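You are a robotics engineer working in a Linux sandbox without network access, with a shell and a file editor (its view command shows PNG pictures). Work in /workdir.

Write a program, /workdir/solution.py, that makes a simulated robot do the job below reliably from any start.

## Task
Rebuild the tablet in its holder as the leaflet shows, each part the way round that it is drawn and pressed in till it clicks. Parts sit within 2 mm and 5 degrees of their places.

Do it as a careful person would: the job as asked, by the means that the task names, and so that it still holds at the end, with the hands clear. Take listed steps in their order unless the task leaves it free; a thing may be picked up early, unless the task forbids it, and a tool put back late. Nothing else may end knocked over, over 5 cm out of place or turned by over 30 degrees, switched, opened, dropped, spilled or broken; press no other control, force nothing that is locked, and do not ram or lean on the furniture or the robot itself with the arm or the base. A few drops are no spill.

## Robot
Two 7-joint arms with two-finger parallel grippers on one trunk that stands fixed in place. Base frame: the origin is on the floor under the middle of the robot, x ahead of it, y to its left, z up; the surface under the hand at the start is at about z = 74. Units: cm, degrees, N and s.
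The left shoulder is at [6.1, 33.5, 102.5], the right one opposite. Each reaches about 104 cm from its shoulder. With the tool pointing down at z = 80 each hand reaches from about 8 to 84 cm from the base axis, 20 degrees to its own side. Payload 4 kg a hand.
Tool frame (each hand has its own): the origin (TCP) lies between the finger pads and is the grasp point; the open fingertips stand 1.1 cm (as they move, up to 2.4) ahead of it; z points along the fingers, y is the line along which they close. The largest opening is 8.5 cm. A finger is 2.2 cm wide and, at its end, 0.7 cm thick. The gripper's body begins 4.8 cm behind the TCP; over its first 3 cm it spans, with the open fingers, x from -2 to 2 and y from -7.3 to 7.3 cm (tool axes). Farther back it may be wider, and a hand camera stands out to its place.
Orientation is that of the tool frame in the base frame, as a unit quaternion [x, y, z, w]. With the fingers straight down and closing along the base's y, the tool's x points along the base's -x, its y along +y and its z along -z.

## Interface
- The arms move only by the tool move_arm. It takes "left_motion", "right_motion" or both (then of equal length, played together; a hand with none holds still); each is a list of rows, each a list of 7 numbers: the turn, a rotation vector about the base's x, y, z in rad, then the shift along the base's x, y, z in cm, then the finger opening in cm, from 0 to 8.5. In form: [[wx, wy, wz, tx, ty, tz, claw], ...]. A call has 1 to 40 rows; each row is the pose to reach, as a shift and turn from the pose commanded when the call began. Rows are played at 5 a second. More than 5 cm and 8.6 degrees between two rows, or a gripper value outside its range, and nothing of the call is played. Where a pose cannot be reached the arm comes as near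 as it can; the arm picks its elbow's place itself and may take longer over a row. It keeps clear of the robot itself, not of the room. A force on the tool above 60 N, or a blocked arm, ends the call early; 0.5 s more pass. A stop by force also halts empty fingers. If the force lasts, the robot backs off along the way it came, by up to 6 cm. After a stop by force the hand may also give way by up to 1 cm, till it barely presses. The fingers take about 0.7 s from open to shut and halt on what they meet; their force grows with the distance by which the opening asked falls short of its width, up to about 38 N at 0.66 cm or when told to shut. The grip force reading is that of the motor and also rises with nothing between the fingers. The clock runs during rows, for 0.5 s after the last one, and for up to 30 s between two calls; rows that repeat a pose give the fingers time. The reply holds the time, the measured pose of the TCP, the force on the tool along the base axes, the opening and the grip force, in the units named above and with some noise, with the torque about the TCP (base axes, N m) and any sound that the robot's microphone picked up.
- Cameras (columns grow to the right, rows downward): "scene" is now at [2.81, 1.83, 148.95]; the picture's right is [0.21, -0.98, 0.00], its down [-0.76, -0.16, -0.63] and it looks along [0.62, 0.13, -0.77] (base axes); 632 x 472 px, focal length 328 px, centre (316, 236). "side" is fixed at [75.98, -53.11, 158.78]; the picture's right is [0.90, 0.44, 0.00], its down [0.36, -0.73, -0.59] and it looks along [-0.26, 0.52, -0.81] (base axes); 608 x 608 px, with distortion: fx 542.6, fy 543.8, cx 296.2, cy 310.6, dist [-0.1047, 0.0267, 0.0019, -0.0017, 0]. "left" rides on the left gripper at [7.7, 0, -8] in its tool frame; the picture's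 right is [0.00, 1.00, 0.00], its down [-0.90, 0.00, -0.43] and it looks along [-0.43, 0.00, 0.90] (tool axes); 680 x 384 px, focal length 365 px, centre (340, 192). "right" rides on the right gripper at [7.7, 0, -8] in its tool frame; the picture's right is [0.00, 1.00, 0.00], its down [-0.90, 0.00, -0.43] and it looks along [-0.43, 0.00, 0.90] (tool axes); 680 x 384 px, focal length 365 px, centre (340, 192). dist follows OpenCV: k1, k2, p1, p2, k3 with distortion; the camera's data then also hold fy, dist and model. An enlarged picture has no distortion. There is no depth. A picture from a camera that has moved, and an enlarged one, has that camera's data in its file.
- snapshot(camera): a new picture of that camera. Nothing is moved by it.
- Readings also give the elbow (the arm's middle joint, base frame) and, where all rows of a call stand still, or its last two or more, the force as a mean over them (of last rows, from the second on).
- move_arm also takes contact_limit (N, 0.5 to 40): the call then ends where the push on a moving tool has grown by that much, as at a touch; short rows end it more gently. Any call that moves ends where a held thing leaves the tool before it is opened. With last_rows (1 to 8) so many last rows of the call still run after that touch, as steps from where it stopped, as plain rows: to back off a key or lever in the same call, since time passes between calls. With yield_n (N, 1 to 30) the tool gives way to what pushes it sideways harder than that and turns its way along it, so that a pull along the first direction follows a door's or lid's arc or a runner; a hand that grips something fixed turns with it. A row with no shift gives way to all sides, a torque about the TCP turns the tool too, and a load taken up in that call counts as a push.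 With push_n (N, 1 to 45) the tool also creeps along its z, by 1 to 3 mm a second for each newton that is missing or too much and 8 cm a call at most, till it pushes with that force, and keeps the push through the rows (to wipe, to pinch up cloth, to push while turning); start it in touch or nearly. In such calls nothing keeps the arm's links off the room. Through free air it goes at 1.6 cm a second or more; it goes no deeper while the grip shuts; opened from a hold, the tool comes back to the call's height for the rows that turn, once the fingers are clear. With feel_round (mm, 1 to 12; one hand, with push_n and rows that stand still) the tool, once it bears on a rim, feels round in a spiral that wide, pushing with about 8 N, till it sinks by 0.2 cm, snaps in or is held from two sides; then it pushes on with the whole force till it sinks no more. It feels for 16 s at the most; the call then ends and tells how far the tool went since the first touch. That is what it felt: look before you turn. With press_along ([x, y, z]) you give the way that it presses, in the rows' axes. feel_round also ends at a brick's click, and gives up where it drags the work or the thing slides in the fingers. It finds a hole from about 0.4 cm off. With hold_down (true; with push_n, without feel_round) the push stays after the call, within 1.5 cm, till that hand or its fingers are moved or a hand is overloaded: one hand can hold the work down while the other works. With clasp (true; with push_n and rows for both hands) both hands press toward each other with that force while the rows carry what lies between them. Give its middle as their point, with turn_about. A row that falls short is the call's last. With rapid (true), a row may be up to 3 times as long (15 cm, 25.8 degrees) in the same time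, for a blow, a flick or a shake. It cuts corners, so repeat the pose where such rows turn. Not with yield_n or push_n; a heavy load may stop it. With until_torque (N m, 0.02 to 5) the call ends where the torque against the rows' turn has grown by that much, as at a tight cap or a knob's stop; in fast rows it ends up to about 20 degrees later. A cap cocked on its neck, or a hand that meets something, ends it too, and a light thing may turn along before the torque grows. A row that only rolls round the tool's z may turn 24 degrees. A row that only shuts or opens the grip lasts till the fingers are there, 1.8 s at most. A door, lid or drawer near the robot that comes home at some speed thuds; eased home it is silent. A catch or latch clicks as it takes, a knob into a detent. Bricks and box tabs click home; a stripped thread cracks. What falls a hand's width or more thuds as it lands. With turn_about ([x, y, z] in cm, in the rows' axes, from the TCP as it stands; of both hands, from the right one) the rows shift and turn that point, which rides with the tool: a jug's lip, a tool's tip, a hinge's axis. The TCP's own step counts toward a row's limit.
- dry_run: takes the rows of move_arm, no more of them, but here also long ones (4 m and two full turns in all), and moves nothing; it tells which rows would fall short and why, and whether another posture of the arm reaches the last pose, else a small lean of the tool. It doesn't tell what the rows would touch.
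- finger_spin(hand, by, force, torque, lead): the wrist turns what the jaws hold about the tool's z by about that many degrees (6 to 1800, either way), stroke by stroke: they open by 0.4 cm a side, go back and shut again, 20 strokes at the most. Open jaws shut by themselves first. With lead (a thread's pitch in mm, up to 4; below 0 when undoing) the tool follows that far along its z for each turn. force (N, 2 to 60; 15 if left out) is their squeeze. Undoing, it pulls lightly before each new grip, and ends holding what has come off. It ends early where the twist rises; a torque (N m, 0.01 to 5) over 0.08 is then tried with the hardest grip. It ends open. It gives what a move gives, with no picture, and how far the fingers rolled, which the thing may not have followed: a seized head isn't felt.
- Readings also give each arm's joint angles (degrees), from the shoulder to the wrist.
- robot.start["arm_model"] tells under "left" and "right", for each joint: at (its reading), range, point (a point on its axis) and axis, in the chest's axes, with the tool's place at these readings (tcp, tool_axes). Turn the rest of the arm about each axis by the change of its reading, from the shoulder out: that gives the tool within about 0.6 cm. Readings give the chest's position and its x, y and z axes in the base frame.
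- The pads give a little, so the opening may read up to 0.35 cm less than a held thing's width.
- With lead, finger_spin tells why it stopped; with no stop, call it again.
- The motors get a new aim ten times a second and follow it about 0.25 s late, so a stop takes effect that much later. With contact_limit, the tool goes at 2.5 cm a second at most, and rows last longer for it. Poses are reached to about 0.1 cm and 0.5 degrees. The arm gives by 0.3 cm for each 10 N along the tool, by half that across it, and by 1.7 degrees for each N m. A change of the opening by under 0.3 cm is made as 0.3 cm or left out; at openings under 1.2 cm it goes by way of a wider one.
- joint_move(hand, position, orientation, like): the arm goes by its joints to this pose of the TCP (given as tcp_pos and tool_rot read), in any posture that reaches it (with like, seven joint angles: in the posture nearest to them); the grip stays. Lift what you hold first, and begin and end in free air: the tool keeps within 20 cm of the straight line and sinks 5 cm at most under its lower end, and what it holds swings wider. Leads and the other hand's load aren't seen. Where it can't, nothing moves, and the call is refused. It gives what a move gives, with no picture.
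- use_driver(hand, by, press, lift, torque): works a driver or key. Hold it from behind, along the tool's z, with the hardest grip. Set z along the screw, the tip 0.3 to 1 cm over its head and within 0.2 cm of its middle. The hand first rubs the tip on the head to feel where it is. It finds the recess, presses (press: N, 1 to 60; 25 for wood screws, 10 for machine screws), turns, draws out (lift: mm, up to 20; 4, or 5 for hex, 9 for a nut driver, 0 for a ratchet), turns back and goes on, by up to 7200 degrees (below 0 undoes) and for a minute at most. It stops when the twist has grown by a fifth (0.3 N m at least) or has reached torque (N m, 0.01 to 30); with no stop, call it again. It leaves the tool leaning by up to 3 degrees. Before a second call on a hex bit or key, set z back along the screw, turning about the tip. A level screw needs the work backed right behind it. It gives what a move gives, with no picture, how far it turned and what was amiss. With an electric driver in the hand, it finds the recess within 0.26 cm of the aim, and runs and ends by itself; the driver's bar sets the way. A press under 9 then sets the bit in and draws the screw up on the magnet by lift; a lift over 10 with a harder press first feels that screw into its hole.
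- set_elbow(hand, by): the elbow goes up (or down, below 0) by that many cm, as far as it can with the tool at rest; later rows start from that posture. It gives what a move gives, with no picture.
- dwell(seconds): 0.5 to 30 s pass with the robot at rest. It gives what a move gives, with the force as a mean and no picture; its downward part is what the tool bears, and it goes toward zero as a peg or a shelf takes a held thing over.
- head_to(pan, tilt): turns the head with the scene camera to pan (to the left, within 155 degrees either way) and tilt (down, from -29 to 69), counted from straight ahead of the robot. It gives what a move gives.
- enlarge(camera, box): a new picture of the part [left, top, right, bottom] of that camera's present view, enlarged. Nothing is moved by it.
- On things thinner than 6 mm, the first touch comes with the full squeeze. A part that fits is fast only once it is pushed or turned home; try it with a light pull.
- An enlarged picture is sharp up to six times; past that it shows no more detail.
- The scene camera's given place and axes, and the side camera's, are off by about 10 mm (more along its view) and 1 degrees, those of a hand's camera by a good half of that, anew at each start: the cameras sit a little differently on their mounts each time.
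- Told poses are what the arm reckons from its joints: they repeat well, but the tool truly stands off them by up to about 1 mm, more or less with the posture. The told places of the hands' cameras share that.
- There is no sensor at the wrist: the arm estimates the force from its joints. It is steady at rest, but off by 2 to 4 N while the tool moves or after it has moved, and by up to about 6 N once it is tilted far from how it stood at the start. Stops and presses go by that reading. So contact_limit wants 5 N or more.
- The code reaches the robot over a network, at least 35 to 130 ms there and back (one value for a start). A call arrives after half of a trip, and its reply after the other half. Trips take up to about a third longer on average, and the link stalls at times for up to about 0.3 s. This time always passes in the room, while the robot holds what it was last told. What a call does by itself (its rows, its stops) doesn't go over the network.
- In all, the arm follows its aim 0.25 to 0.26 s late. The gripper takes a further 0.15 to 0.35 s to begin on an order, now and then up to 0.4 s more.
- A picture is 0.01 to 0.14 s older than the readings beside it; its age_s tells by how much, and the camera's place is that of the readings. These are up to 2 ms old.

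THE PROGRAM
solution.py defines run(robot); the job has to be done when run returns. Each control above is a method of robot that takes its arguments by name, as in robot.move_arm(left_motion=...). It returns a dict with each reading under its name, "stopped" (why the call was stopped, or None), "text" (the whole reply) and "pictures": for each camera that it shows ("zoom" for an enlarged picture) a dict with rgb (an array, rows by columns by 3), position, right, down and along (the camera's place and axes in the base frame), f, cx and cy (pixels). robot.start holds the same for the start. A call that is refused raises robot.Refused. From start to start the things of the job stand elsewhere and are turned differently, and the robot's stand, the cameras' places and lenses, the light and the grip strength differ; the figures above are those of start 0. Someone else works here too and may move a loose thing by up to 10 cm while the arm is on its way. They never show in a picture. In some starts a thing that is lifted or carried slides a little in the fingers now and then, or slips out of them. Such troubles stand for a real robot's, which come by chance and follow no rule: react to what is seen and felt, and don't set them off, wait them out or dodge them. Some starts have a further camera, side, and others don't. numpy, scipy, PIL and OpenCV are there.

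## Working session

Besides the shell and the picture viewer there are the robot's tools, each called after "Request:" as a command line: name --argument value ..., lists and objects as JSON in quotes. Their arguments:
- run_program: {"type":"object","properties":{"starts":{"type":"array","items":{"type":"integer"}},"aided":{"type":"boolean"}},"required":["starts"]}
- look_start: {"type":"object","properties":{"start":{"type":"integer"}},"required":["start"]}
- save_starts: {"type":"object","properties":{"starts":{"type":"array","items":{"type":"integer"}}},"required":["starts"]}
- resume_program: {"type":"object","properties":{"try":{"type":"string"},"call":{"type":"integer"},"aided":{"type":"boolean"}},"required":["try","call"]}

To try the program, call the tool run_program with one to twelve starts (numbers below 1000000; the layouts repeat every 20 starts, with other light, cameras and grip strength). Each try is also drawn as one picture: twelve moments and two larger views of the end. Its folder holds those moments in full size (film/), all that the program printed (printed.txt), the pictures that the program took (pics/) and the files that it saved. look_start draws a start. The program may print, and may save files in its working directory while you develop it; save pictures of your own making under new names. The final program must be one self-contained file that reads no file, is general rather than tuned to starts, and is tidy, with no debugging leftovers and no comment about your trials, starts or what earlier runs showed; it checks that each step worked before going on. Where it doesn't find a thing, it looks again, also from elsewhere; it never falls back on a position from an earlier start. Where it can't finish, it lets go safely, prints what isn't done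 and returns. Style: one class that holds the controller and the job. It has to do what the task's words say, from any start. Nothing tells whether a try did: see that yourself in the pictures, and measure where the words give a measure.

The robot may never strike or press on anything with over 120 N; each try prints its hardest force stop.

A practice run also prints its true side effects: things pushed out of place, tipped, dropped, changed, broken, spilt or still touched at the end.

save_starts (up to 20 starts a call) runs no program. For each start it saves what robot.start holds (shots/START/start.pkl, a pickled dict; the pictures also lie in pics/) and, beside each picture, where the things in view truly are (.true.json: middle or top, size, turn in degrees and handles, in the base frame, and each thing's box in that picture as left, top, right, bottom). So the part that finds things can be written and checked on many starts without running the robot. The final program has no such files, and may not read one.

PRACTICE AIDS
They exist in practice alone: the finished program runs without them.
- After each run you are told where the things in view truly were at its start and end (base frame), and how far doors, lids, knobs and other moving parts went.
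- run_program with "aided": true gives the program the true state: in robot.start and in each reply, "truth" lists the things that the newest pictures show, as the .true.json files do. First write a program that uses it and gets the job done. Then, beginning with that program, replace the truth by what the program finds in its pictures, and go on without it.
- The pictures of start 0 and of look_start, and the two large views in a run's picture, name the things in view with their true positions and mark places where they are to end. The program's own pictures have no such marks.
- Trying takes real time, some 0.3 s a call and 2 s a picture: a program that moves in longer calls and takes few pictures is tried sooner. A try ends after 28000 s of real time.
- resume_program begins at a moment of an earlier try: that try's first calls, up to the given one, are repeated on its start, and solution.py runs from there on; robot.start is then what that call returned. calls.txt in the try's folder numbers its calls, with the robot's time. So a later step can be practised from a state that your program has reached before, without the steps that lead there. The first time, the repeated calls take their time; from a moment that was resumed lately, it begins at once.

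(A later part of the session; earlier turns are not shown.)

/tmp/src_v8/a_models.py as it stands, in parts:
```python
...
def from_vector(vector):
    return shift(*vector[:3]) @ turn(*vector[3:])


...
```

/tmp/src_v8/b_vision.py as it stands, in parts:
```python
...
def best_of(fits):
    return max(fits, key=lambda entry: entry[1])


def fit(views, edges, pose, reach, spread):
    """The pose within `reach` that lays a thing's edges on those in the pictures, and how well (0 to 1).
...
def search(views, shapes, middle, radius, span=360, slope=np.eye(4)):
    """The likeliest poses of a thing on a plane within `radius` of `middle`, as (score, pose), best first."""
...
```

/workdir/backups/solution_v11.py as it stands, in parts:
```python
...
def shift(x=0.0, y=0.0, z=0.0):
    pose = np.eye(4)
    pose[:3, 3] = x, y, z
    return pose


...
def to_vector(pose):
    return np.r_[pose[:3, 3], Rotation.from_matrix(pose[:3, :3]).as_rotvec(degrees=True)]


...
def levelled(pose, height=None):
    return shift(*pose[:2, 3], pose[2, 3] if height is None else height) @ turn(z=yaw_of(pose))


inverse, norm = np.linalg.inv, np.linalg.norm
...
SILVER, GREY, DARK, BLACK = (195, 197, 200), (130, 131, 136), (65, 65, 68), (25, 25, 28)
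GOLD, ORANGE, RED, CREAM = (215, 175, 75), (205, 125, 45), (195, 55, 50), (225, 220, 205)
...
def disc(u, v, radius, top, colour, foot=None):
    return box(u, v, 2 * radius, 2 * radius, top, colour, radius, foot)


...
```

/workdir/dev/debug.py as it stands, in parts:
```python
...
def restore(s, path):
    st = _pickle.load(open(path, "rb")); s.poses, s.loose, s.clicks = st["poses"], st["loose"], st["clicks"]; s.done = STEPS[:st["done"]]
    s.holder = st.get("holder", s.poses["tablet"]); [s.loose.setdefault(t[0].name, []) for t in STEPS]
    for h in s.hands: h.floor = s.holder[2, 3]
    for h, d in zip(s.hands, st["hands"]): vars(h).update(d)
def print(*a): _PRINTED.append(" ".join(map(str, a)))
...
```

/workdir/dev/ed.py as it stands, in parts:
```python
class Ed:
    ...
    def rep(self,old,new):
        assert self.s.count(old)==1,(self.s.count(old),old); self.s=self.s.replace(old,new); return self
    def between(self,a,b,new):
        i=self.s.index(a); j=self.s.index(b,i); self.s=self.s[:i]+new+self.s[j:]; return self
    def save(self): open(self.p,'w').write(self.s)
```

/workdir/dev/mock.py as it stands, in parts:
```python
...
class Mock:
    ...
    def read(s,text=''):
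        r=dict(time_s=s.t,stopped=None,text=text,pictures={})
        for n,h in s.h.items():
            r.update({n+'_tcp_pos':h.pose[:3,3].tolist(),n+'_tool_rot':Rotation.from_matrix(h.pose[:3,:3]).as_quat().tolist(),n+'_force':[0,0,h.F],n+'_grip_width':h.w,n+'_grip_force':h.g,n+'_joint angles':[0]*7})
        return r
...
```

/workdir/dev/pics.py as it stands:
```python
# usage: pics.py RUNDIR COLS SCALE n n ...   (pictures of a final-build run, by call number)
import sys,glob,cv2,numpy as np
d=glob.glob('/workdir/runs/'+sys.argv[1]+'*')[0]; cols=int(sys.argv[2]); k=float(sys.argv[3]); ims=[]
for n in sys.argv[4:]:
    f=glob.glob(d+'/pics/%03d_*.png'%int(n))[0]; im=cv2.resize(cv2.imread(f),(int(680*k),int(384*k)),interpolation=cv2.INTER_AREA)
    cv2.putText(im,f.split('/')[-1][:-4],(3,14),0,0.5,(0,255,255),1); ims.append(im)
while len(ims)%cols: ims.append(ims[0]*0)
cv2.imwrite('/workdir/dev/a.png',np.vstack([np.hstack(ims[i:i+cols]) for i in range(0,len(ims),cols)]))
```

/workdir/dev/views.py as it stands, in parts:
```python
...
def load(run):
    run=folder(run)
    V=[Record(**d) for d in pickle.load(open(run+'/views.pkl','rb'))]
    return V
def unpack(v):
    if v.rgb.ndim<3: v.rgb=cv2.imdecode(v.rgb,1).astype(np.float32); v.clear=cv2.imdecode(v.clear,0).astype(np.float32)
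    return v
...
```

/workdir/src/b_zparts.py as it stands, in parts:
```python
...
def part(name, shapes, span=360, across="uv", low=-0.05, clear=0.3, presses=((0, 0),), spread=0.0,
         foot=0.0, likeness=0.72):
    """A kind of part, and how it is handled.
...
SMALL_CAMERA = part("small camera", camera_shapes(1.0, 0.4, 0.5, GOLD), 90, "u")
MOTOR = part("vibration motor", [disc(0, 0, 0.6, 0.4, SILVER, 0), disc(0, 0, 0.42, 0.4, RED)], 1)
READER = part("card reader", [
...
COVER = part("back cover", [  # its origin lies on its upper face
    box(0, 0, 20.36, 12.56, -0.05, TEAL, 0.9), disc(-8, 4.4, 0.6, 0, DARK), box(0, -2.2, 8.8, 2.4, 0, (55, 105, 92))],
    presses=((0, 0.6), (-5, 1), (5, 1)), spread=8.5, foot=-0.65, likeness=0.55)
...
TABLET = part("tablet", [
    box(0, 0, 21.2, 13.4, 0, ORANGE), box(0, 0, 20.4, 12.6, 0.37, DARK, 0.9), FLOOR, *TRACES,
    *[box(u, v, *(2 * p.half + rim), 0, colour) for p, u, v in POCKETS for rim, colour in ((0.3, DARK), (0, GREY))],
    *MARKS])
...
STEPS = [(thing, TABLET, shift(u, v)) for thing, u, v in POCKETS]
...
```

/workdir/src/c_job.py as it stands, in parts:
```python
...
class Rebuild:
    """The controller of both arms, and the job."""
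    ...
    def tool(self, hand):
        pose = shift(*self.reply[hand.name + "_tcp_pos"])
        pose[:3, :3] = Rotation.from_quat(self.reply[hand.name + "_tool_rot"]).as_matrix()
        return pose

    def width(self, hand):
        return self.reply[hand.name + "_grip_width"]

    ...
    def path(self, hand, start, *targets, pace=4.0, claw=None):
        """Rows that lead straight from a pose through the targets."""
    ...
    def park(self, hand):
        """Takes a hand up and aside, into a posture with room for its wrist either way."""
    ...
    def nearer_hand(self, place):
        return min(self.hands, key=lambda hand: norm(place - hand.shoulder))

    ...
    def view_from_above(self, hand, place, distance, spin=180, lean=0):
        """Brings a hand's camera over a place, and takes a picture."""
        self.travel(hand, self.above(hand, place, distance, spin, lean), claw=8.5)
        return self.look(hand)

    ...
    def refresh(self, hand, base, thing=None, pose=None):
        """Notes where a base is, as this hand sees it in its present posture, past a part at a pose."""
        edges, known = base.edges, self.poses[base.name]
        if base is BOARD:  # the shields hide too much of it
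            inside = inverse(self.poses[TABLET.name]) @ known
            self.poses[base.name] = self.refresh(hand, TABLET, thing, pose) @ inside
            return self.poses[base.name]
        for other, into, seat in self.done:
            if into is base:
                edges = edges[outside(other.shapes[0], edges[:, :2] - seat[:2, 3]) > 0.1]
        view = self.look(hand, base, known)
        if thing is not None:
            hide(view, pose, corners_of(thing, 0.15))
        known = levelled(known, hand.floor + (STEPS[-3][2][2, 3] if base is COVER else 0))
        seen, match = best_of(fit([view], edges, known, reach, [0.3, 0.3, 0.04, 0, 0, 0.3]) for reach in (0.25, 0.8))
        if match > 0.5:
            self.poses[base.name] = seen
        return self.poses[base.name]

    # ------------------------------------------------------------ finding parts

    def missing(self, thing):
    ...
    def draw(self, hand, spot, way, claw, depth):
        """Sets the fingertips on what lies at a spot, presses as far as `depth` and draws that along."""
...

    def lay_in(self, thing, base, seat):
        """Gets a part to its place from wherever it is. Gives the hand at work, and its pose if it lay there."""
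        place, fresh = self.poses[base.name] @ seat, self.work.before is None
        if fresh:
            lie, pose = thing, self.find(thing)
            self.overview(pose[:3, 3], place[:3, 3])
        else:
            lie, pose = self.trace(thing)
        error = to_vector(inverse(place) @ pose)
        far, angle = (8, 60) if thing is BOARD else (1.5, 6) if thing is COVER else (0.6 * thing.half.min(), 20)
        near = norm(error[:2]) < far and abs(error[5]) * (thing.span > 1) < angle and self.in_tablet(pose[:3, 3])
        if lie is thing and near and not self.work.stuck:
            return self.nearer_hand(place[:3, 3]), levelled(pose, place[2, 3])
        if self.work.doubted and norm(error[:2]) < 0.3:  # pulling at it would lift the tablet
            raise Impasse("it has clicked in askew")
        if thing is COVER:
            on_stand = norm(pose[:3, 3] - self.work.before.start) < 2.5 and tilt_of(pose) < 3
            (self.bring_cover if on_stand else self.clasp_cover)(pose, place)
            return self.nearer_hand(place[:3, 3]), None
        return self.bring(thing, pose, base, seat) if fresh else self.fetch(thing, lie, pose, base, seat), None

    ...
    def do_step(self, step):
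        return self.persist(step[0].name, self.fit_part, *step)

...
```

```bash
cd /workdir && ls runs/056_start103/pics | grep png | tr '\n' ' ' | tail -c 700; echo; grep -E "refresh|rise|!!" runs/056_start103/log.txt | cut -c1-150; grep -E "holder \[" runs/0[3-5]*/log.txt | python3 -c "
import sys,re,collections
m=collections.defaultdict(list)
for l in sys.stdin:
    r=l.split('/')[1]; v=re.search(r'holder \[([^\]]*)\] match ([0-9.]+)',l)
    if v and float(v[2])>0.5: x=[float(a) for a in v[1].split()]; m[r].append(((x[0]**2+x[1]**2)**.5,abs(x[2])))
import numpy as np
for r,v in m.items():
    v=np.array(v)
    if v[:,0].max()>0.28 or v[:,1].max()>1.2: print(r,len(v),v.max(0).round(2),'last',v[-1].round(2),'n>0.3',(v[:,0]>0.3).sum())
print(len(m), np.percentile([np.array(v)[:,0].max() for v in m.values()],[50,75,90]))
"
```

```text
7_left.png 068_zoom.png 069_zoom.png 071_zoom.png 072_zoom.png 076_zoom.png 078_zoom.png 083_left.png 085_left.png 086_zoom.png 089_zoom.png 090_zoom.png 094_left.png 097_left.png 101_zoom.png 103_zoom.png 107_left.png 109_left.png 114_left.png 116_left.png 117_zoom.png 121_zoom.png 124_left.png 127_left.png 131_zoom.png 133_zoom.png 137_left.png 139_left.png 140_zoom.png 144_zoom.png 145_zoom.png 148_left.png 152_left.png 155_zoom.png 157_zoom.png 161_left.png 163_left.png 165_zoom.png 168_zoom.png 171_left.png 175_left.png 178_zoom.png 180_zoom.png 184_left.png 186_left.png 187_zoom.png 191_zoom.png 192_zoom.png 195_left.png 198_left.png 202_zoom.png 204_zoom.png 208_left.png 211_left.png 
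 135.5   rise: err stayed 17 rose 129 
 140.6   refresh l tablet [ 0.05 -0.02 -0.07  0.09] holder [ 0.05 -0.02  0.09] match 0.99
 157.5   rise: err stayed 126 rose 110 ALONG
 164.0   rise: err stayed 42 rose 165 
 187.6   rise: err stayed 16 rose 112 
 192.7   refresh l tablet [-0.75 -0.04  0.01 -0.1 ] holder [-0.69 -0.06 -0.01] match 0.91
 209.6   rise: err stayed 58 rose 201 
 233.1   rise: err stayed 19 rose 105 
 238.1   refresh l tablet [ 0.09 -0.03  0.05  0.1 ] holder [-0.6  -0.09  0.1 ] match 0.97
030_start14 78 [0.33 1.83] last [0.15 1.74] n>0.3 3
036_start46 44 [0.38 0.99] last [0.16 0.81] n>0.3 11
039_start58 42 [0.13 1.42] last [0.06 1.33] n>0.3 0
056_start103 3 [0.69 0.1 ] last [0.61 0.1 ] n>0.3 2
58 [0.14177403 0.18439089 0.26406437]
```

```bash
cd /workdir && python3 dev/pics.py 056_start103 2 1 90 145 192 211 && cp dev/a.png dev/b.png; ls runs/056_start103/film; tail -3 runs/056_start103/calls.txt; grep -n " 19[0-9]\.[0-9] s\| 20[0-1]\.[0-9] s\| 17[4-7]\.[0-9] s" runs/056_start103/calls.txt
```

```text
00_0s.png
01_24s.png
02_42s.png
03_62s.png
04_88s.png
05_105s.png
06_119s.png
07_142s.png
08_169s.png
09_199s.png
10_222s.png
11_257s.png
180 255.0 s move_arm
181 256.6 s move_arm
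182 256.7 s snapshot
104:104 175.9 s move_arm
105:105 176.0 s snapshot
106:106 177.6 s move_arm
119:119 192.7 s move_arm
120:120 192.7 s enlarge
121:121 192.9 s enlarge
122:122 194.5 s move_arm
123:123 196.1 s move_arm
124:124 196.2 s snapshot
125:125 197.6 s move_arm
126:126 199.2 s move_arm
127:127 199.3 s snapshot
128:128 200.9 s move_arm
```

View /workdir/dev/a.png

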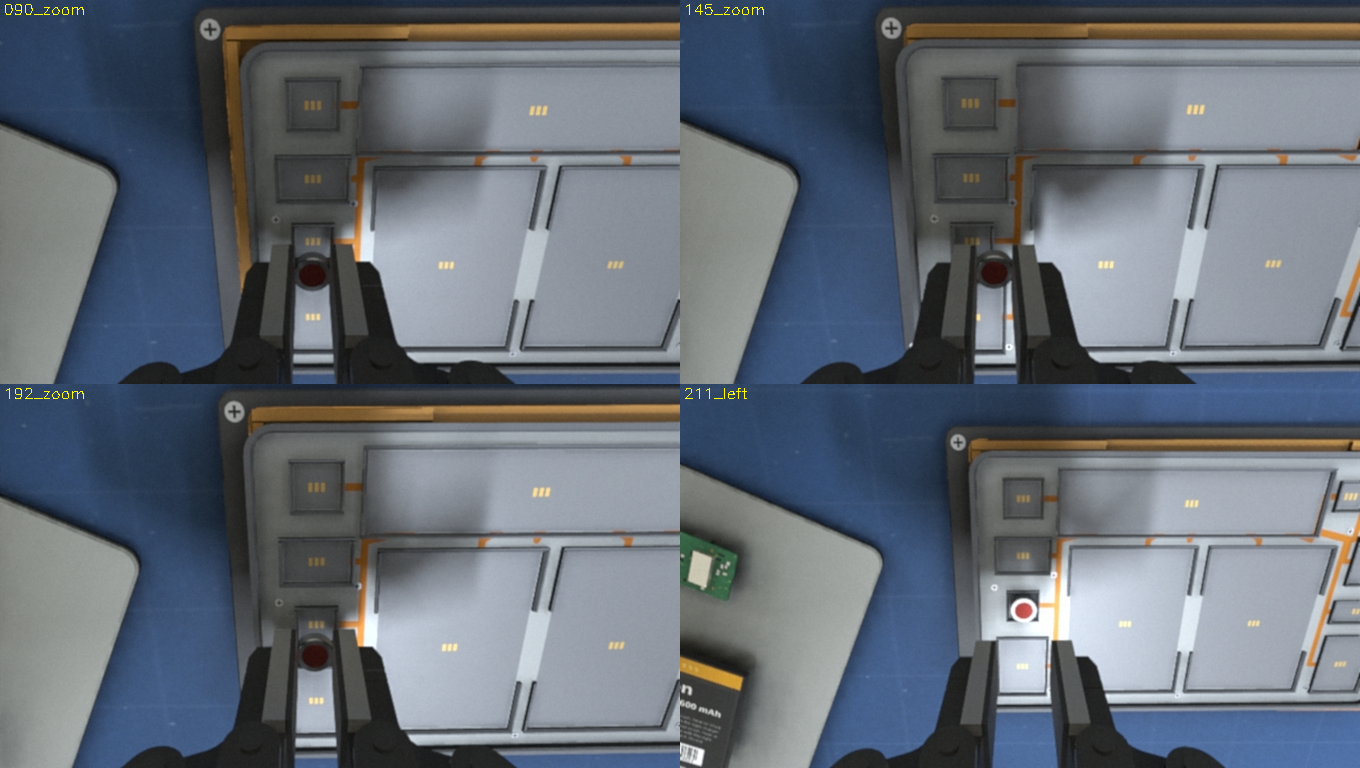

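```bash
cd /workdir && cat dev/ed.py && python3 - <<'E'
import sys; sys.path.insert(0,'dev')
from ed import Ed
e=Ed('/workdir/src/b_zparts.py')
e.rep('''MOTOR = part("vibration motor", [disc(0, 0, 0.6, 0.4, SILVER, 0), disc(0, 0, 0.42, 0.4, RED)], 1)''',
'''MOTOR = part("vibration motor", [disc(0, 0, 0.6, 0.4, SILVER, 0), disc(0, 0, 0.42, 0.4, RED)], 1, low=0.03, clear=0.23)''')
e.save()
e=Ed('/workdir/src/c_job.py')
e.rep('''    def lay_in(self, thing, base, seat):
        """Gets a part to its place from wherever it is. Gives the hand at work, and its pose if it lay there."""
        place, fresh = self.poses[base.name] @ seat, self.work.before is None
''','''    def reseat(self, base):
        """Draws the open tablet back into its holder if a grip has lifted it onto the holder's rim."""
        for depth in (0.5, 0.7, 0.9):
            tablet = self.poses[TABLET.name]
            error, hand = to_vector(inverse(self.holder) @ tablet), self.nearer_hand(tablet[:3, 3])
            if norm(error[:2]) < 0.45 and abs(error[5]) < 2.2:
                return
            self.draw(hand, tablet @ shift(0, -1.5), levelled(self.holder, tablet[2, 3]) @ inverse(tablet), 5.5, depth)
            self.view_from_above(hand, tablet[:3, 3], 22)
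            self.refresh(hand, base)

    def lay_in(self, thing, base, seat):
        """Gets a part to its place from wherever it is. Gives the hand at work, and its pose if it lay there."""
        fresh = self.work.before is None
        if fresh and base is not COVER:
            self.reseat(base)
        place = self.poses[base.name] @ seat
''')
e.save()
E
cat > /tmp/p_seat.py <<'E'

def main(robot):
    j = Rebuild(robot); restore(j, "/workdir/runs/055_start103/state00.pkl")
    for h in j.hands: h.aim = j.tool(h); h.parked = False; h.claw = j.width(h)
    h = j.hands[0]
    j.view_from_above(h, j.holder[:3, 3], 22); j.refresh(h, TABLET)
    j.reseat(TABLET)
    j.poses["main board"] = j.poses["tablet"] @ STEPS[0][2]
    j.do_step(STEPS[0])
    for hand in j.hands: j.park(hand)
E
python3 dev/build.py /tmp/p_seat.py; awk 'length>120' src/*.py | grep -v LOGR
```

```text
class Ed:
    def __init__(self,p): self.p=p; self.s=open(p).read()
    def rep(self,old,new):
        assert self.s.count(old)==1,(self.s.count(old),old); self.s=self.s.replace(old,new); return self
    def between(self,a,b,new):
        i=self.s.index(a); j=self.s.index(b,i); self.s=self.s[:i]+new+self.s[j:]; return self
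    def save(self): open(self.p,'w').write(self.s)
```

Request:
resume_program --try "056_start103" --call 127 --aided true

```text
start 103: the program ran to its end; ended at 259 s after 48 calls; force stops 0; side effects: none; picture: runs/057_start103/film.png
truly, at the start (base frame, cm): main board middle [68.0, 34.3, 75.7], turned -115.0 degrees; large camera middle [71.6, -17.3, 75.8], turned -115.0 degrees; small camera middle [62.2, -25.5, 75.8], turned -115.0 degrees; card reader middle [65.3, -32.8, 75.7], turned -19.0 degrees; vibration motor middle [59.1, -18.3, 75.7], turned -110.0 degrees; headphone socket middle [66.4, -15.2, 75.8], turned -109.0 degrees; charging board middle [57.0, -23.4, 75.7], turned -110.0 degrees; antenna module middle [69.5, -22.5, 75.7], turned -23.0 degrees; loudspeaker middle [61.2, -13.1, 75.8], turned -111.0 degrees; loudspeaker middle [54.9, -28.6, 75.8], turned -109.0 degrees; tablet battery middle [62.3, 42.3, 75.7], turned -114.0 degrees; tablet battery middle [58.2, 33.6, 75.7], turned -114.0 degrees; wide shield middle [67.4, -27.6, 75.7], turned -21.0 degrees; small shield middle [60.1, -30.7, 75.7], turned -115.0 degrees; back cover middle [86.9, -15.6, 77.0], turned -90.0 degrees; camera window middle [64.3, -20.4, 75.7], turned -115.0 degrees
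truly, at the end (base frame, cm): main board middle [69.3, 8.5, 76.3], turned -90.0 degrees; large camera middle [71.6, -17.3, 75.8], turned -115.0 degrees; small camera middle [62.2, -25.5, 75.8], turned -115.0 degrees; card reader middle [65.3, -32.8, 75.7], turned -19.0 degrees; vibration motor middle [64.6, 15.8, 76.5], turned -101.0 degrees; headphone socket middle [66.4, -15.2, 75.8], turned -109.0 degrees; charging board middle [57.0, -23.4, 75.7], turned -110.0 degrees; antenna module middle [69.5, -22.5, 75.7], turned -23.0 degrees; loudspeaker middle [61.2, -13.1, 75.8], turned -111.0 degrees; loudspeaker middle [54.9, -28.6, 75.8], turned -109.0 degrees; tablet battery middle [62.3, 42.3, 75.7], turned -114.0 degrees; tablet battery middle [58.2, 33.6, 75.7], turned -114.0 degrees; wide shield middle [67.4, -27.6, 75.7], turned -21.0 degrees; small shield middle [60.1, -30.7, 75.7], turned -115.0 degrees; back cover middle [86.9, -15.6, 77.0], turned -90.0 degrees; camera window middle [64.3, -20.4, 75.7], turned -115.0 degrees
0 lines; [] []
```

```bash
cd /workdir && cp backups/solution_v11.py solution.py; cat runs/057*/log.txt | cut -c1-170 | head -60
```

```text
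 203.4       ['view_from_above'] l err [-0.05 -0.   -0.01] F [1.  0.7 1.3] w 8.52 0.0 q [ 18  51 -17  57  13  74 -32]
 203.4   refresh l tablet [ 0.  0.  0. -0.] holder [ 0.  0. -0.] match 0.43
 203.4 STEP 0 main board call 7
 207.6       ['park'] l err [-0.07  0.01  0.01] F [1.1 0.3 0.4] w 8.52 0.1 q [-68  18 -64 101  17  72  89]
 212.8       ['view_from_above'] l err [-0.04 -0.   -0.01] F [ 1.4  1.4 -0.5] w 8.52 0.0 q [  7  48 -20  27  15 104 -16]
 212.8 PLAN main board ('left', 'cost 2.1', 'w', np.float64(2.6), 'post', array([ 0.  ,  0.  ,  0.  , 90.05]))
 217.0       ['approach'] l err [-0.01  0.05  0.04] F [ 0.3  0.8 -0.1] w 3.44 0.0 q [-18  60 -40  62  36  69  95]
 218.3       ['measure'] l err [ 0.01 -0.02  0.03] F [ 1.5 -0.1  0.1] w 3.44 0.1 q [-24  54 -42  78  38  62  91]
 219.8       ['measure'] l err [-0.   -0.07 -0.02] F [ 0.8 -0.2 -0.8] w 3.44 0.1 q [-18  60 -41  62  37  69  95]
 219.8   measured [  68.03   34.05   75.43   -0.      0.   -114.65] z-floor -0.52 match 0.96
 221.1       ['pick'] l err [-0.02 -0.03  0.01] F [0.4 0.9 1.3] w 3.44 0.0 q [-18  62 -40  63  38  67  94]
 223.3       ['feel'] l err [-0.02 -0.01 -0.03] F [2.2 0.6 1.8] w 3.44 0.0 q [-17  64 -39  64  39  64  93]
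 225.3       ['grasp'] l err [-0.02 -0.02 -0.03] F [2.3 0.8 1.7] w 2.6 17.3 q [-17  64 -39  64  39  64  93]
 226.6       ['grasp'] l err [ 0.02 -0.02 -0.02] F [1.7 0.4 0.9] w 2.6 17.4 q [-17  63 -39  64  38  65  94]
 226.6   rise: err stayed 19 rose 225 
 226.6   slid [-0.01  0.11  0.    0.    0.    0.22] match 0.95 w 2.6
 228.0       ['pick'] l err [-0.   -0.03  0.03] F [ 1.4  0.5 -0.4] w 2.6 17.5 q [-18  62 -40  63  38  67  94]
 228.0   held [-0.03  0.12  0.03 -0.12 -0.12  0.22] match 0.95 w 2.6
 231.0       ['set_down'] l err [-0.09 -0.02 -0.01] F [1.8 1.  0.2] w 2.6 17.5 q [ 12  68 -33  43  31  75  56]
 231.0   slid [-0.01 -0.    0.    0.    0.    0.1 ] match 0.95 w 2.6
 231.0   refresh l tablet [-0.55 -0.   -0.08  0.32] holder [-0.55 -0.    0.32] match 0.82
 232.9       ['set_down'] l err [0.02 0.03 0.01] F [2.6 0.2 0.1] w 2.6 17.2 q [ 11  68 -33  44  31  74  56]
 234.5       ['set_down'] l err [-0.06 -0.01 -0.02] F [2.2 1.  0.8] w 2.6 17.3 q [ 11  68 -32  44  31  74  56]
 236.3       ['release'] l err [-0.01 -0.01 -0.  ] F [1.8 1.2 0.6] w 2.88 0.0 q [ 11  68 -32  44  31  74  56]
 237.9       ['lift'] l err [-0.01  0.05  0.04] F [0.8 0.7 0.5] w 2.88 0.0 q [ 12  66 -33  42  30  78  57]
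 239.4       ['hover'] l err [ 0.01  0.03 -0.  ] F [ 0.8  1.3 -0.5] w 0.0 38.9 q [  8  65 -35  45  32  77  57]
 239.4   refresh l tablet [-0.1   0.08  0.04  0.13] holder [-0.65  0.08  0.45] match 0.81
 239.4   CHECK [0.1  0.03 0.   0.27] match 0.99 
 240.8       ['press'] l err [ 0.   -0.04 -0.  ] F [1.3 1.7 0.5] w 0.0 39.1 q [ 11  66 -34  41  32  79  56]
 242.5       ['press'] l err [-0.01 -0.    0.01] F [ 1.5  2.  -0.3] w 0.0 38.5 q [ 11  68 -33  44  32  74  56]
 243.9       ['press'] l err [ 0.12 -0.07  0.51] F [1.8 2.5 6.1] w 0.0 39.4 q [ 11  68 -33  44  32  74  55]
 245.1       ['press'] l err [ 0.2  -0.1   0.89] F [ 1.7  3.  11. ] w 0.0 38.5 q [ 11  68 -33  44  32  73  55]
 246.4       ['press'] l err [ 0.29 -0.12  1.28] F [ 0.1  2.8 15.6] w 0.0 38.9 q [ 11  68 -33  45  32  73  55]
 247.7       ['press'] l err [ 0.35 -0.15  1.66] F [-0.2  3.7 19.1] w 0.0 38.6 q [ 11  68 -33  45  32  73  55]
 248.9    text: ['heard: snap']
 248.9       ['press'] l err [ 0.38 -0.15  1.98] F [-2.6  4.5 24.7] w 0.0 39.1 q [ 11  68 -33  45  32  72  55]
 250.5       ['press'] l err [ 0.03 -0.    0.02] F [2.3 2.7 0.9] w 0.0 39.0 q [ 11  69 -33  44  32  74  56]
 252.9       ['lift'] l err [-0.01 -0.   -0.09] F [ 1.6  0.7 -0.5] w 0.0 38.9 q [ 11  66 -33  41  31  79  57]
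 252.9   PRESS clicks 1 of 1
 254.6       ['hover'] l err [ 0.05 -0.02 -0.03] F [ 1.9  1.4 -0.6] w 0.0 39.3 q [  8  64 -33  45  30  77  58]
 254.6   refresh l tablet [-0.04  0.    0.    0.07] holder [-0.69  0.08  0.52] match 0.78
 254.6   CHECK [0.1  0.05 0.   0.12] match 1.00 
 258.5       ['park'] l err [-0.02 -0.03  0.04] F [1.8 0.4 0.5] w 0.0 38.7 q [-58  14 -49 101  11  70  96]
 259.4 real 40.83458375930786 cpu 2.09269063 views 14
 259.4 rss MB 247
```

```bash
cd /workdir && grep -hE "refresh . (tablet|back)" runs/0[345][0-9]*/log.txt | python3 -c "
import sys,re,numpy as np
a=[float(re.search(r'match ([0-9.]+)',l)[1]) for l in sys.stdin if 'tablet' in l]
print(len(a),np.histogram(a,[0,.3,.4,.5,.6,.7,.8,.9,1.01])[0])"
grep -E "refresh . tablet.*match 0\.[0-6]" runs/0[345][0-9]*/log.txt | cut -c1-130 | head -20; grep -n "def fit(" -A48 src/b_vision.py; cat dev/views.py | head -30
```

```text
2457 [  61    8   10    1    0    5   15 2357]
runs/031_start29/log.txt: 737.6   refresh l tablet [0. 0. 0. 0.] holder [0.02 0.01 0.1 ] match 0.00
runs/033_start101/log.txt:4025.8   refresh r tablet [ 0. -0.  0. -0.] holder [-0.11  0.04 -0.07] match 0.22
runs/033_start101/log.txt:4033.0   refresh r tablet [ 0. -0.  0. -0.] holder [-0.11  0.04 -0.07] match 0.17
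runs/033_start101/log.txt:4041.8   refresh r tablet [ 0. -0.  0. -0.] holder [-0.11  0.04 -0.07] match 0.18
runs/033_start101/log.txt:4052.0   refresh r tablet [ 0. -0.  0. -0.] holder [-0.11  0.04 -0.07] match 0.21
runs/033_start101/log.txt:4138.4   refresh r tablet [ 0. -0.  0. -0.] holder [-0.11  0.04 -0.07] match 0.15
runs/033_start101/log.txt:4232.9   refresh r tablet [ 0. -0.  0. -0.] holder [-0.11  0.04 -0.07] match 0.14
runs/033_start101/log.txt:4241.9   refresh r tablet [ 0. -0.  0. -0.] holder [-0.11  0.04 -0.07] match 0.13
runs/033_start101/log.txt:4252.4   refresh r tablet [ 0. -0.  0. -0.] holder [-0.11  0.04 -0.07] match 0.14
runs/033_start101/log.txt:4364.3   refresh r tablet [ 0. -0.  0. -0.] holder [-0.11  0.04 -0.07] match 0.13
runs/033_start101/log.txt:4488.4   refresh r tablet [ 0. -0.  0. -0.] holder [-0.11  0.04 -0.07] match 0.23
runs/033_start101/log.txt:4496.2   refresh r tablet [ 0. -0.  0. -0.] holder [-0.11  0.04 -0.07] match 0.20
runs/033_start101/log.txt:4505.0   refresh r tablet [ 0. -0.  0. -0.] holder [-0.11  0.04 -0.07] match 0.18
runs/033_start101/log.txt:4515.3   refresh r tablet [ 0. -0.  0. -0.] holder [-0.11  0.04 -0.07] match 0.20
runs/033_start101/log.txt:4598.9   refresh r tablet [ 0. -0.  0. -0.] holder [-0.11  0.04 -0.07] match 0.13
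runs/033_start101/log.txt:4608.1   refresh r tablet [ 0. -0.  0. -0.] holder [-0.11  0.04 -0.07] match 0.14
runs/033_start101/log.txt:4618.2   refresh r tablet [ 0. -0.  0. -0.] holder [-0.11  0.04 -0.07] match 0.13
runs/033_start101/log.txt:4773.8   refresh r tablet [ 0. -0.  0. -0.] holder [-0.11  0.04 -0.07] match 0.23
runs/033_start101/log.txt:4780.9   refresh r tablet [ 0. -0.  0. -0.] holder [-0.11  0.04 -0.07] match 0.21
runs/033_start101/log.txt:4789.7   refresh r tablet [ 0. -0.  0. -0.] holder [-0.11  0.04 -0.07] match 0.21
151:def fit(views, edges, pose, reach, spread):
152-    """The pose within `reach` that lays a thing's edges on those in the pictures, and how well (0 to 1).
153-
154-    `spread` says how uncertain each of the pose's six values is.
155-    """
156-    return best_of(refine(views, edges, guess, reach, pose, spread)
157-                   for guess in guesses(views, edges, pose, reach, 3 * spread[5]) + [pose])
158-
159-
160-def at_height(view, pose, height):
161-    """The pose slid along its line of sight to another height."""
162-    ray = pose[:3, 3] - view.pose[:3, 3]
163-    return shift(*ray * (height - pose[2, 3]) / ray[2]) @ pose
164-
165-
166-def locate(views, thing, guess, heights):
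167-    """The pose and match of a thing, perhaps tilted, at any of some heights, from a guess in the first picture."""
168-    first, edges, top = views[0], thing.edges, shift(z=thing.shapes[0].top)
169-
170-    def at(pose, height):
171-        return at_height(first, pose @ top, height + top[2, 3]) @ inverse(top)
172-
173-    def judged(pose, match):  # the pictures need not agree to a hair
174-        apart = [refine([view], edges, pose, 0.5, pose, [1, 1, 0, 0, 0, 0]) for view in views]
175-        alone = np.mean([own_match - norm((own - pose)[:3, 3]) for own, own_match in apart])
176-        return pose, max(match, alone) + 0.08 * (tilt_of(pose) < 1)
177-
178-    spread = [1, 1, 0, 0, 0, 4] if tilt_of(guess) < 1 else [1, 1, 0, 10, 10, 5]
179-    guess = best_of(fit([first], edges, at(guess, height), 0.4, spread) for height in heights[1::3])[0]
180-    starts = [at(guess, height) for height in heights]
181-    pose, match = best_of(judged(*refine(views, edges, start, 0.9, start, [1, 1, 1, 0, 0, 4])) for start in starts)
182-    tilted = [pose @ top @ turn(u, v) @ inverse(top) for u in (-22, 0, 22) for v in (-22, 0, 22) if match < 0.95]
183-    return best_of([(pose, match)] + [judged(*fit(views, edges, start, 0.5, [1, 1, 1, 12, 12, 5])) for start in tilted])
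184-
185-
186-def markings(views, thing, pose):
187-    """How well the markings on a part's face match at a pose (0 to 1)."""
188-    return refine(views, inner_edges(thing), pose, 0.1, pose, np.zeros(6))[1]
189-
190-
191-def stands_out(view, thing, pose):
192-    """Whether a face of a thing's plain colour lies at a pose and differs from what is on all four sides of it."""
193-    def colour(middle, half):
194-        points = carry_points(pose @ shift(*middle, thing.height), floor_grid(half, 20))
195-        return np.log(sample(view.rgb, project(view, points)).mean((0, 1)) + 25)
196-
197-    inside = colour((0, 0), 0.6 * thing.half)
198-    steps = [abs(colour(way * (thing.half + 0.12), 0.6 * thing.half * abs(way[::-1])) - inside).max()
199-             for way in np.array([(1, 0), (0, 1), (-1, 0), (0, -1)])]
# usage: views.py RUN COLS SCALE  index|a-b|word ...
exec(open('/workdir/dev/lib.py').read())
def folder(run):
    if run=='-': return sorted(glob.glob('/workdir/runs/*'))[-1]
    n,_,st=run.partition(':')
    return glob.glob('/workdir/runs/%03d_*%s'%(int(n),'start'+st if st else ''))[0]
def load(run):
    run=folder(run)
    V=[Record(**d) for d in pickle.load(open(run+'/views.pkl','rb'))]
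    return V
def unpack(v):
    if v.rgb.ndim<3: v.rgb=cv2.imdecode(v.rgb,1).astype(np.float32); v.clear=cv2.imdecode(v.clear,0).astype(np.float32)
    return v
if __name__=='__main__':
    V=load(sys.argv[1]); cols=int(sys.argv[2]); k=float(sys.argv[3]); sel=[]
    for a in sys.argv[4:]:
        if a.isdigit(): sel.append(V[int(a)])
        elif a[0].isdigit(): i,j=map(int,a.split('-')); sel+=V[i:j+1]
        else: sel+=[v for v in V if all(w in v.tag for w in a.split('+'))]
    ims=[]
    for v in sel:
        unpack(v); im=cv2.resize(v.rgb.astype(np.uint8),None,fx=k,fy=k,interpolation=cv2.INTER_AREA if k<1 else cv2.INTER_CUBIC)
        cs,_=cv2.findContours(cv2.resize(v.clear,im.shape[1::-1]).astype(np.uint8),cv2.RETR_LIST,cv2.CHAIN_APPROX_SIMPLE); cv2.drawContours(im,cs,-1,(0,160,0),1)
        if hasattr(v,'best'): overlay(v,v.best[0],v.best[1],k,im=im)
        cv2.putText(im,v.tag+(' %.2f'%v.best[2] if hasattr(v,'best') else ''),(3,14),0,0.45,(255,255,0),1); ims.append(im)
    tile(ims,cols)
```

```bash
cd /workdir && grep -E "refresh . tablet.*match 0\.[0-5]" runs/0[345][0-9]*/log.txt | cut -d: -f1 | uniq -c; cat dev/lib.py | head -30; cat > dev/t19.py <<'E'
import sys,time,re
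__name__='x'
exec(open('/workdir/dev/views.py').read())
def shifted(view, edges, known):
    return best_of(fit([view], edges, known @ shift(u, v), 0.8, [0.5, 0.5, 0.15, 0.5, 0.5, 2]) for u in (-1, 0, 1) for v in (-1, 0, 1))
def searched(view, edges, known):
    g = search([view], TABLET.shapes, known[:3, 3], 4)[0][1]
    return fit([view], edges, g, 0.5, [0.5, 0.5, 0.15, 0.5, 0.5, 2])
for run in sys.argv[1:]:
    V=load(run); n=0
    for v in V:
        if 'refresh' in v.tag and 'tablet' in v.tag and hasattr(v,'best') and v.best[2]<0.6:
            n+=1
            if n%6!=1: continue
            unpack(v); edges,_,m,known=v.best; out=[]
            for f in (shifted,searched):
                t=time.time(); p,mm=f(v,edges,known); out+=[to_vector(inverse(known)@p).round(2),round(mm,2),round(time.time()-t,1)]
            print(run,v.tag,round(m,2),*out)
E
python3 dev/t19.py 57 33:101
```

```text
      1 runs/031_start29/log.txt
     78 runs/033_start101/log.txt
      1 runs/057_start103/log.txt
import pickle, json, glob, time, sys, os
src=''.join(open(f).read() for f in sorted(glob.glob('/workdir/src/[ab]_*.py')))
exec(compile(src,'src','exec'))
np.set_printoptions(precision=3,suppress=True,linewidth=200)
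def mkview(p,c=np.zeros(6),hide=True):
    R=np.array([p['right'],p['down'],p['along']],float).T; u,_,vt=np.linalg.svd(R)
    T=np.eye(4); T[:3,:3]=u@vt; T[:3,3]=p['position']; T=T@from_vector(np.r_[c[:3],np.degrees(c[3:])])
    clear=np.zeros(p['rgb'].shape[:2],np.float32); clear[3:-3,3:-3]=1
    if hide and p['f']<370: clear[240:,:245]=0; clear[240:,435:]=0
    return Record(rgb=p['rgb'].astype(np.float32),pose=T,f=p['f'],centre=np.array([p['cx'],p['cy']]),clear=clear)
def overlay(view,edges,pose,k=1,col=(255,0,255),im=None):
    if im is None: im=cv2.resize(np.clip(view.rgb,0,255).astype(np.uint8),None,fx=k,fy=k,interpolation=cv2.INTER_CUBIC)
    rays=edges[:,:3]-carry_points(inverse(pose),view.pose[:3,3]); facing=-np.sum(rays*edges[:,3:6],1)/norm(rays,axis=1)
    for p in project(view,carry_points(pose,edges[(edges[:,6]==0)|(facing>0.2),:3])):
        cv2.circle(im,(int((p[0]*k-.5)*16),int((p[1]*k-.5)*16)),12,col,-1,cv2.LINE_AA,4)
    return im
def tile(ims,cols,f='/workdir/dev/a.png'):
    ims=list(ims)
    while len(ims)%cols: ims.append(ims[0]*0)
    cv2.imwrite(f,np.vstack([np.hstack(ims[i:i+cols]) for i in range(0,len(ims),cols)])[...,::-1])
cL=np.load('/workdir/dev/cam0_left.npy'); cR=np.load('/workdir/dev/cam0_right.npy')
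57 1 refresh l tablet 0.43 [-0.91  0.02  0.09 -0.08  0.53  0.29] 0.97 0.8 [-0.91  0.02  0.09 -0.05  0.58  0.26] 0.97 0.5
33:101 396 refresh r tablet 0.22 [-1.61 -0.95  0.07 -0.01 -0.11  0.46] 0.34 0.4 [   0.23    0.7     0.03    0.06    0.04 -178.86] 0.23 0.5
33:101 417 refresh r tablet 0.13 [ 1.14 -1.51 -0.02  0.04 -0.08 -1.98] 0.2 0.5 [-5.17  3.65  0.03 -0.06 -0.06 91.53] 0.13 0.5
33:101 448 refresh r tablet 0.2 [ 0.38 -1.66  0.07  0.07 -0.16 -1.87] 0.29 0.4 [ -0.35  -7.53  -0.01   0.06  -0.08 147.76] 0.3 0.5
33:101 481 refresh r tablet 0.21 [ 0.35 -1.72  0.08  0.   -0.11 -0.91] 0.35 0.4 [ -0.37  -7.44   0.03  -0.03  -0.02 147.28] 0.3 0.5
33:101 515 refresh r tablet 0.16 [ 0.55 -1.33  0.11 -0.1   0.21 -2.97] 0.23 0.4 [  0.7    0.26   0.09   0.09  -0.05 179.36] 0.15 0.5
33:101 601 refresh r tablet 0.28 [ 0.61 -1.56 -0.08 -0.11  0.05  4.36] 0.35 0.4 [ -0.3   -7.58  -0.12   0.32   0.08 146.68] 0.5 0.5
33:101 621 refresh r tablet 0.13 [ 1.32 -1.35  0.09  0.   -0.08 -2.18] 0.22 0.4 [  1.24   0.54  -0.02  -0.11   0.08 179.08] 0.14 0.5
33:101 1050 refresh l tablet 0.26 [-0.68 -1.02  0.04  0.01  0.39 -2.06] 0.36 0.6 [ -4.98   3.9    0.04  -0.06  -0.08 -91.77] 0.28 0.5
33:101 1068 refresh l tablet 0.26 [-0.46 -1.23 -0.04  0.15  0.05 -3.53] 0.34 0.5 [ -5.     3.78   0.05  -0.07  -0.06 -91.2 ] 0.24 0.5
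33:101 1173 refresh r tablet 0.38 [ 0.32 -1.31 -0.02  0.08  0.03 -2.37] 0.47 0.4 [ -0.88  -7.14   0.06  -0.14  -0.11 168.82] 0.73 0.5
33:101 1196 refresh l tablet 0.46 [ 0.62 -1.05  0.01 -0.14  0.14  2.29] 0.54 0.4 [ 0.15 -0.25  0.02 -0.02 -0.03  1.4 ] 0.39 0.5
33:101 1289 refresh r tablet 0.5 [ 0.56 -0.63 -0.02  0.09 -0.15  0.66] 0.54 0.4 [   0.84   -3.39   -0.      0.04   -0.4  -171.89] 0.5 0.5
33:101 1327 refresh r tablet 0.28 [ 0.7  -0.58  0.02  0.14 -0.05  3.18] 0.34 0.4 [ 4.4   4.03  0.02 -0.03  0.02 91.48] 0.62 0.5
```

```bash
cd /workdir && sed -i 's/\[0.5, 0.5, 0.15, 0.5, 0.5, 2\]) for u/[0.5, 0.5, 0.1, 0, 0, 2]) for u/' dev/t19.py && python3 dev/t19.py 57 31:29 && python3 - <<'E'
import sys; sys.path.insert(0,'dev')
from ed import Ed
e=Ed('/workdir/src/c_job.py')
e.rep('''for reach in (0.25, 0.8))
        if match > 0.5:
''','''for reach in (0.25, 0.8))
        if match < 0.6 and base is TABLET:  # a grip may have lifted it onto the holder's rim
            shifted = [fit([view], edges, known @ shift(u, v), 0.8, [0.5, 0.5, 0.1, 0, 0, 2])
                       for u in (-1, 0, 1) for v in (-1, 0, 1)]
            seen, match = best_of([(seen, match)] + [entry for entry in shifted if entry[1] > 0.72])
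        if match > 0.5:
''')
e.save()
E
python3 dev/build.py /tmp/p_seat.py
```

```text
57 1 refresh l tablet 0.43 [-0.93  0.02  0.1  -0.    0.    0.37] 0.97 0.9 [-0.91  0.02  0.09 -0.05  0.58  0.26] 0.97 0.6
31:29 150 refresh l tablet 0.0 [ 1.44 -0.   -0.    0.    0.    0.19] 0.45 0.2 [  3.99  -3.71  -0.01   0.04  -0.06 -90.75] 0.65 0.6
```

Request:
resume_program --try "056_start103" --call 127 --aided true

```text
start 103: the program ran to its end; ended at 271 s after 57 calls; force stops 0; side effects: none; picture: runs/058_start103/film.png
truly, at the start (base frame, cm): main board middle [68.0, 34.3, 75.7], turned -115.0 degrees; large camera middle [71.6, -17.3, 75.8], turned -115.0 degrees; small camera middle [62.2, -25.5, 75.8], turned -115.0 degrees; card reader middle [65.3, -32.8, 75.7], turned -19.0 degrees; vibration motor middle [59.1, -18.3, 75.7], turned -110.0 degrees; headphone socket middle [66.4, -15.2, 75.8], turned -109.0 degrees; charging board middle [57.0, -23.4, 75.7], turned -110.0 degrees; antenna module middle [69.5, -22.5, 75.7], turned -23.0 degrees; loudspeaker middle [61.2, -13.1, 75.8], turned -111.0 degrees; loudspeaker middle [54.9, -28.6, 75.8], turned -109.0 degrees; tablet battery middle [62.3, 42.3, 75.7], turned -114.0 degrees; tablet battery middle [58.2, 33.6, 75.7], turned -114.0 degrees; wide shield middle [67.4, -27.6, 75.7], turned -21.0 degrees; small shield middle [60.1, -30.7, 75.7], turned -115.0 degrees; back cover middle [86.9, -15.6, 77.0], turned -90.0 degrees; camera window middle [64.3, -20.4, 75.7], turned -115.0 degrees
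truly, at the end (base frame, cm): main board middle [69.2, 8.0, 76.3], turned -90.0 degrees; large camera middle [71.6, -17.3, 75.8], turned -115.0 degrees; small camera middle [62.2, -25.5, 75.8], turned -115.0 degrees; card reader middle [65.3, -32.8, 75.7], turned -19.0 degrees; headphone socket middle [66.4, -15.2, 75.8], turned -109.0 degrees; charging board middle [57.0, -23.4, 75.7], turned -110.0 degrees; antenna module middle [69.5, -22.5, 75.7], turned -23.0 degrees; loudspeaker middle [61.2, -13.1, 75.8], turned -111.0 degrees; loudspeaker middle [54.9, -28.6, 75.8], turned -109.0 degrees; tablet battery middle [62.3, 42.3, 75.7], turned -114.0 degrees; tablet battery middle [58.2, 33.6, 75.7], turned -114.0 degrees; wide shield middle [67.4, -27.6, 75.7], turned -21.0 degrees; small shield middle [60.1, -30.7, 75.7], turned -115.0 degrees; back cover middle [86.9, -15.6, 77.0], turned -90.0 degrees; camera window middle [64.3, -20.4, 75.7], turned -115.0 degrees; stand plate middle [52.6, 41.5, 75.7], turned -114.0 degrees
0 lines; [] []
```

```bash
cd /workdir && cp backups/solution_v11.py solution.py; sed '/STEP/q' runs/058*/log.txt | cut -c1-170 | head -40; grep -E "refresh|CHECK" runs/058*/log.txt | tail -5
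```

```text
 202.9       ['view_from_above'] l err [-0.04  0.06 -0.04] F [0.8 1.  1.3] w 8.52 0.1 q [ 18  50 -16  58  14  73 -33]
 202.9   refresh l tablet [-0.91  0.08 -0.01  0.37] holder [-0.91  0.08  0.37] match 0.96
 205.5       ['draw'] l err [ 0.01  0.04 -0.04] F [ 1.5  1.4 -0.5] w 5.52 0.0 q [ 17  56 -15  60  14  66 -32]
 209.1       ['feel'] l err [0.01 0.01 0.34] F [-1.2  1.6  5.9] w 5.56 1.0 q [ 17  59 -14  62  14  61 -33]
 210.1       ['draw'] l err [ 0.05 -0.02  0.48] F [-2.1  2.2  7.9] w 5.56 1.8 q [ 18  59 -14  62  14  61 -33]
 212.3       ['draw'] l err [0.19 0.24 0.5 ] F [-0.5  4.4  8.2] w 5.6 2.7 q [ 18  59 -14  61  14  61 -33]
 214.2       ['lift'] l err [-0.01  0.01  0.01] F [1.6 1.1 0.3] w 5.52 0.0 q [ 17  56 -16  60  15  66 -33]
 214.2   DRAW [-0.08 -0.9 ] 0.5
 215.3       ['view_from_above'] l err [-0.02  0.03  0.02] F [2.  1.3 1. ] w 8.52 0.0 q [ 17  50 -17  58  14  73 -32]
 215.3   refresh l tablet [0.49 0.01 0.02 0.22] holder [-0.42  0.09  0.59] match 0.97
 215.3 STEP 0 main board call 15
 242.9   refresh l tablet [ 0.45 -0.06 -0.02 -0.13] holder [0.03 0.03 0.46] match 0.90
 250.5   refresh l tablet [-0.15  0.   -0.01  0.16] holder [-0.12  0.04  0.62] match 0.84
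 250.5   CHECK [0.05 0.06 0.   0.4 ] match 1.00 
 266.2   refresh l tablet [0.03 0.01 0.   0.11] holder [-0.09  0.04  0.73] match 0.84
 266.2   CHECK [ 0.07  0.05  0.   -0.02] match 1.00 
```

```bash
cd /workdir && python3 - <<'E'
import sys; sys.path.insert(0,'dev')
from ed import Ed
e=Ed('/workdir/src/c_job.py')
e.between('''        for depth in (0.5, 0.7, 0.9):''','''    def lay_in(''','''        hand = self.nearer_hand(self.holder[:3, 3])
        for depth in (0, 0.5, 0.7, 0.9):
            tablet = self.poses[TABLET.name]
            way = to_vector(inverse(tablet) @ self.holder) * [1, 1, 0, 0, 0, 1]
            if norm(way[:2]) < 0.3 and abs(way[5]) < 2:
                return
            if depth:  # the first round only takes a better look; the longer way makes up for the arm's give
                self.draw(hand, tablet @ shift(0, -1.5), tablet @ from_vector(1.6 * way) @ inverse(tablet), 5.5, depth)
            self.view_from_above(hand, self.holder[:3, 3], 22)
            self.refresh(hand, base)

''')
e.save()
E
python3 dev/build.py /tmp/p_seat.py
```

```text
(no output)
```

Request:
resume_program --try "056_start103" --call 127 --aided true

```text
start 103: the program ran to its end; ended at 273 s after 60 calls; force stops 0; side effects: none; picture: runs/059_start103/film.png
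truly, at the start (base frame, cm): main board middle [68.0, 34.3, 75.7], turned -115.0 degrees; large camera middle [71.6, -17.3, 75.8], turned -115.0 degrees; small camera middle [62.2, -25.5, 75.8], turned -115.0 degrees; card reader middle [65.3, -32.8, 75.7], turned -19.0 degrees; vibration motor middle [59.1, -18.3, 75.7], turned -110.0 degrees; headphone socket middle [66.4, -15.2, 75.8], turned -109.0 degrees; charging board middle [57.0, -23.4, 75.7], turned -110.0 degrees; antenna module middle [69.5, -22.5, 75.7], turned -23.0 degrees; loudspeaker middle [61.2, -13.1, 75.8], turned -111.0 degrees; loudspeaker middle [54.9, -28.6, 75.8], turned -109.0 degrees; tablet battery middle [62.3, 42.3, 75.7], turned -114.0 degrees; tablet battery middle [58.2, 33.6, 75.7], turned -114.0 degrees; wide shield middle [67.4, -27.6, 75.7], turned -21.0 degrees; small shield middle [60.1, -30.7, 75.7], turned -115.0 degrees; back cover middle [86.9, -15.6, 77.0], turned -90.0 degrees; camera window middle [64.3, -20.4, 75.7], turned -115.0 degrees
truly, at the end (base frame, cm): main board middle [69.2, 7.8, 76.2], turned -90.0 degrees; large camera middle [71.6, -17.3, 75.8], turned -115.0 degrees; small camera middle [62.2, -25.5, 75.8], turned -115.0 degrees; card reader middle [65.3, -32.8, 75.7], turned -19.0 degrees; headphone socket middle [66.4, -15.2, 75.8], turned -109.0 degrees; charging board middle [57.0, -23.4, 75.7], turned -110.0 degrees; antenna module middle [69.5, -22.5, 75.7], turned -23.0 degrees; loudspeaker middle [61.2, -13.1, 75.8], turned -111.0 degrees; loudspeaker middle [54.9, -28.6, 75.8], turned -109.0 degrees; tablet battery middle [62.3, 42.3, 75.7], turned -114.0 degrees; tablet battery middle [58.2, 33.6, 75.7], turned -114.0 degrees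; wide shield middle [67.4, -27.6, 75.7], turned -21.0 degrees; small shield middle [60.1, -30.7, 75.7], turned -115.0 degrees; back cover middle [86.9, -15.6, 77.0], turned -90.0 degrees; camera window middle [64.3, -20.4, 75.7], turned -115.0 degrees; stand plate middle [52.6, 41.5, 75.7], turned -114.0 degrees
0 lines; [] []
```

```bash
cd /workdir && cp backups/solution_v11.py solution.py; sed '/STEP/q' runs/059*/log.txt | cut -c1-170 | head -40; grep -E "refresh|CHECK" runs/059*/log.txt | tail -5
```

```text
 202.9       ['view_from_above'] l err [-0.04  0.06 -0.04] F [0.8 1.  1.3] w 8.52 0.1 q [ 18  50 -16  58  14  73 -33]
 202.9   refresh l tablet [-0.91  0.08 -0.01  0.37] holder [-0.91  0.08  0.37] match 0.96
 202.9   refresh l tablet [ 0.   -0.   -0.02  0.  ] holder [-0.91  0.08  0.37] match 0.96
 205.8       ['draw'] l err [ 0.05  0.01 -0.02] F [1.7 1.8 0.2] w 5.52 0.0 q [ 17  56 -15  60  14  66 -32]
 209.4       ['feel'] l err [ 0.08 -0.04  0.35] F [-1.3  2.   6.5] w 5.56 1.2 q [ 18  59 -14  62  14  61 -33]
 210.4       ['draw'] l err [ 0.11 -0.05  0.5 ] F [-0.7  1.8  7.9] w 5.56 1.7 q [ 18  59 -14  62  14  61 -33]
 213.1       ['draw'] l err [0.21 0.27 0.4 ] F [-0.4  4.7  7.5] w 5.6 1.8 q [ 19  60 -14  60  14  62 -33]
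 214.7       ['lift'] l err [0.02 0.02 0.05] F [0.6 2.7 0. ] w 5.52 0.0 q [ 18  57 -16  58  15  67 -33]
 214.7   DRAW [-0.12 -1.44] 0.5
 215.9       ['view_from_above'] l err [ 0.02  0.07 -0.01] F [ 1.8 -0.4  0. ] w 8.52 0.0 q [ 18  51 -16  57  13  74 -32]
 215.9   refresh l tablet [ 0.76  0.04 -0.07  0.14] holder [-0.15  0.12  0.52] match 0.95
 215.9 STEP 0 main board call 17
 243.1   refresh l tablet [ 0.42 -0.07 -0.   -0.08] holder [0.27 0.05 0.44] match 0.94
 250.8   refresh l tablet [-0.01  0.02  0.03  0.03] holder [0.26 0.08 0.47] match 0.86
 250.8   CHECK [-0.09 -0.   -0.   -0.26] match 1.00 
 267.8   refresh l tablet [ 0.    0.02 -0.02 -0.02] holder [0.26 0.1  0.45] match 0.86
 267.8   CHECK [-0.05  0.   -0.    0.  ] match 1.00 
```

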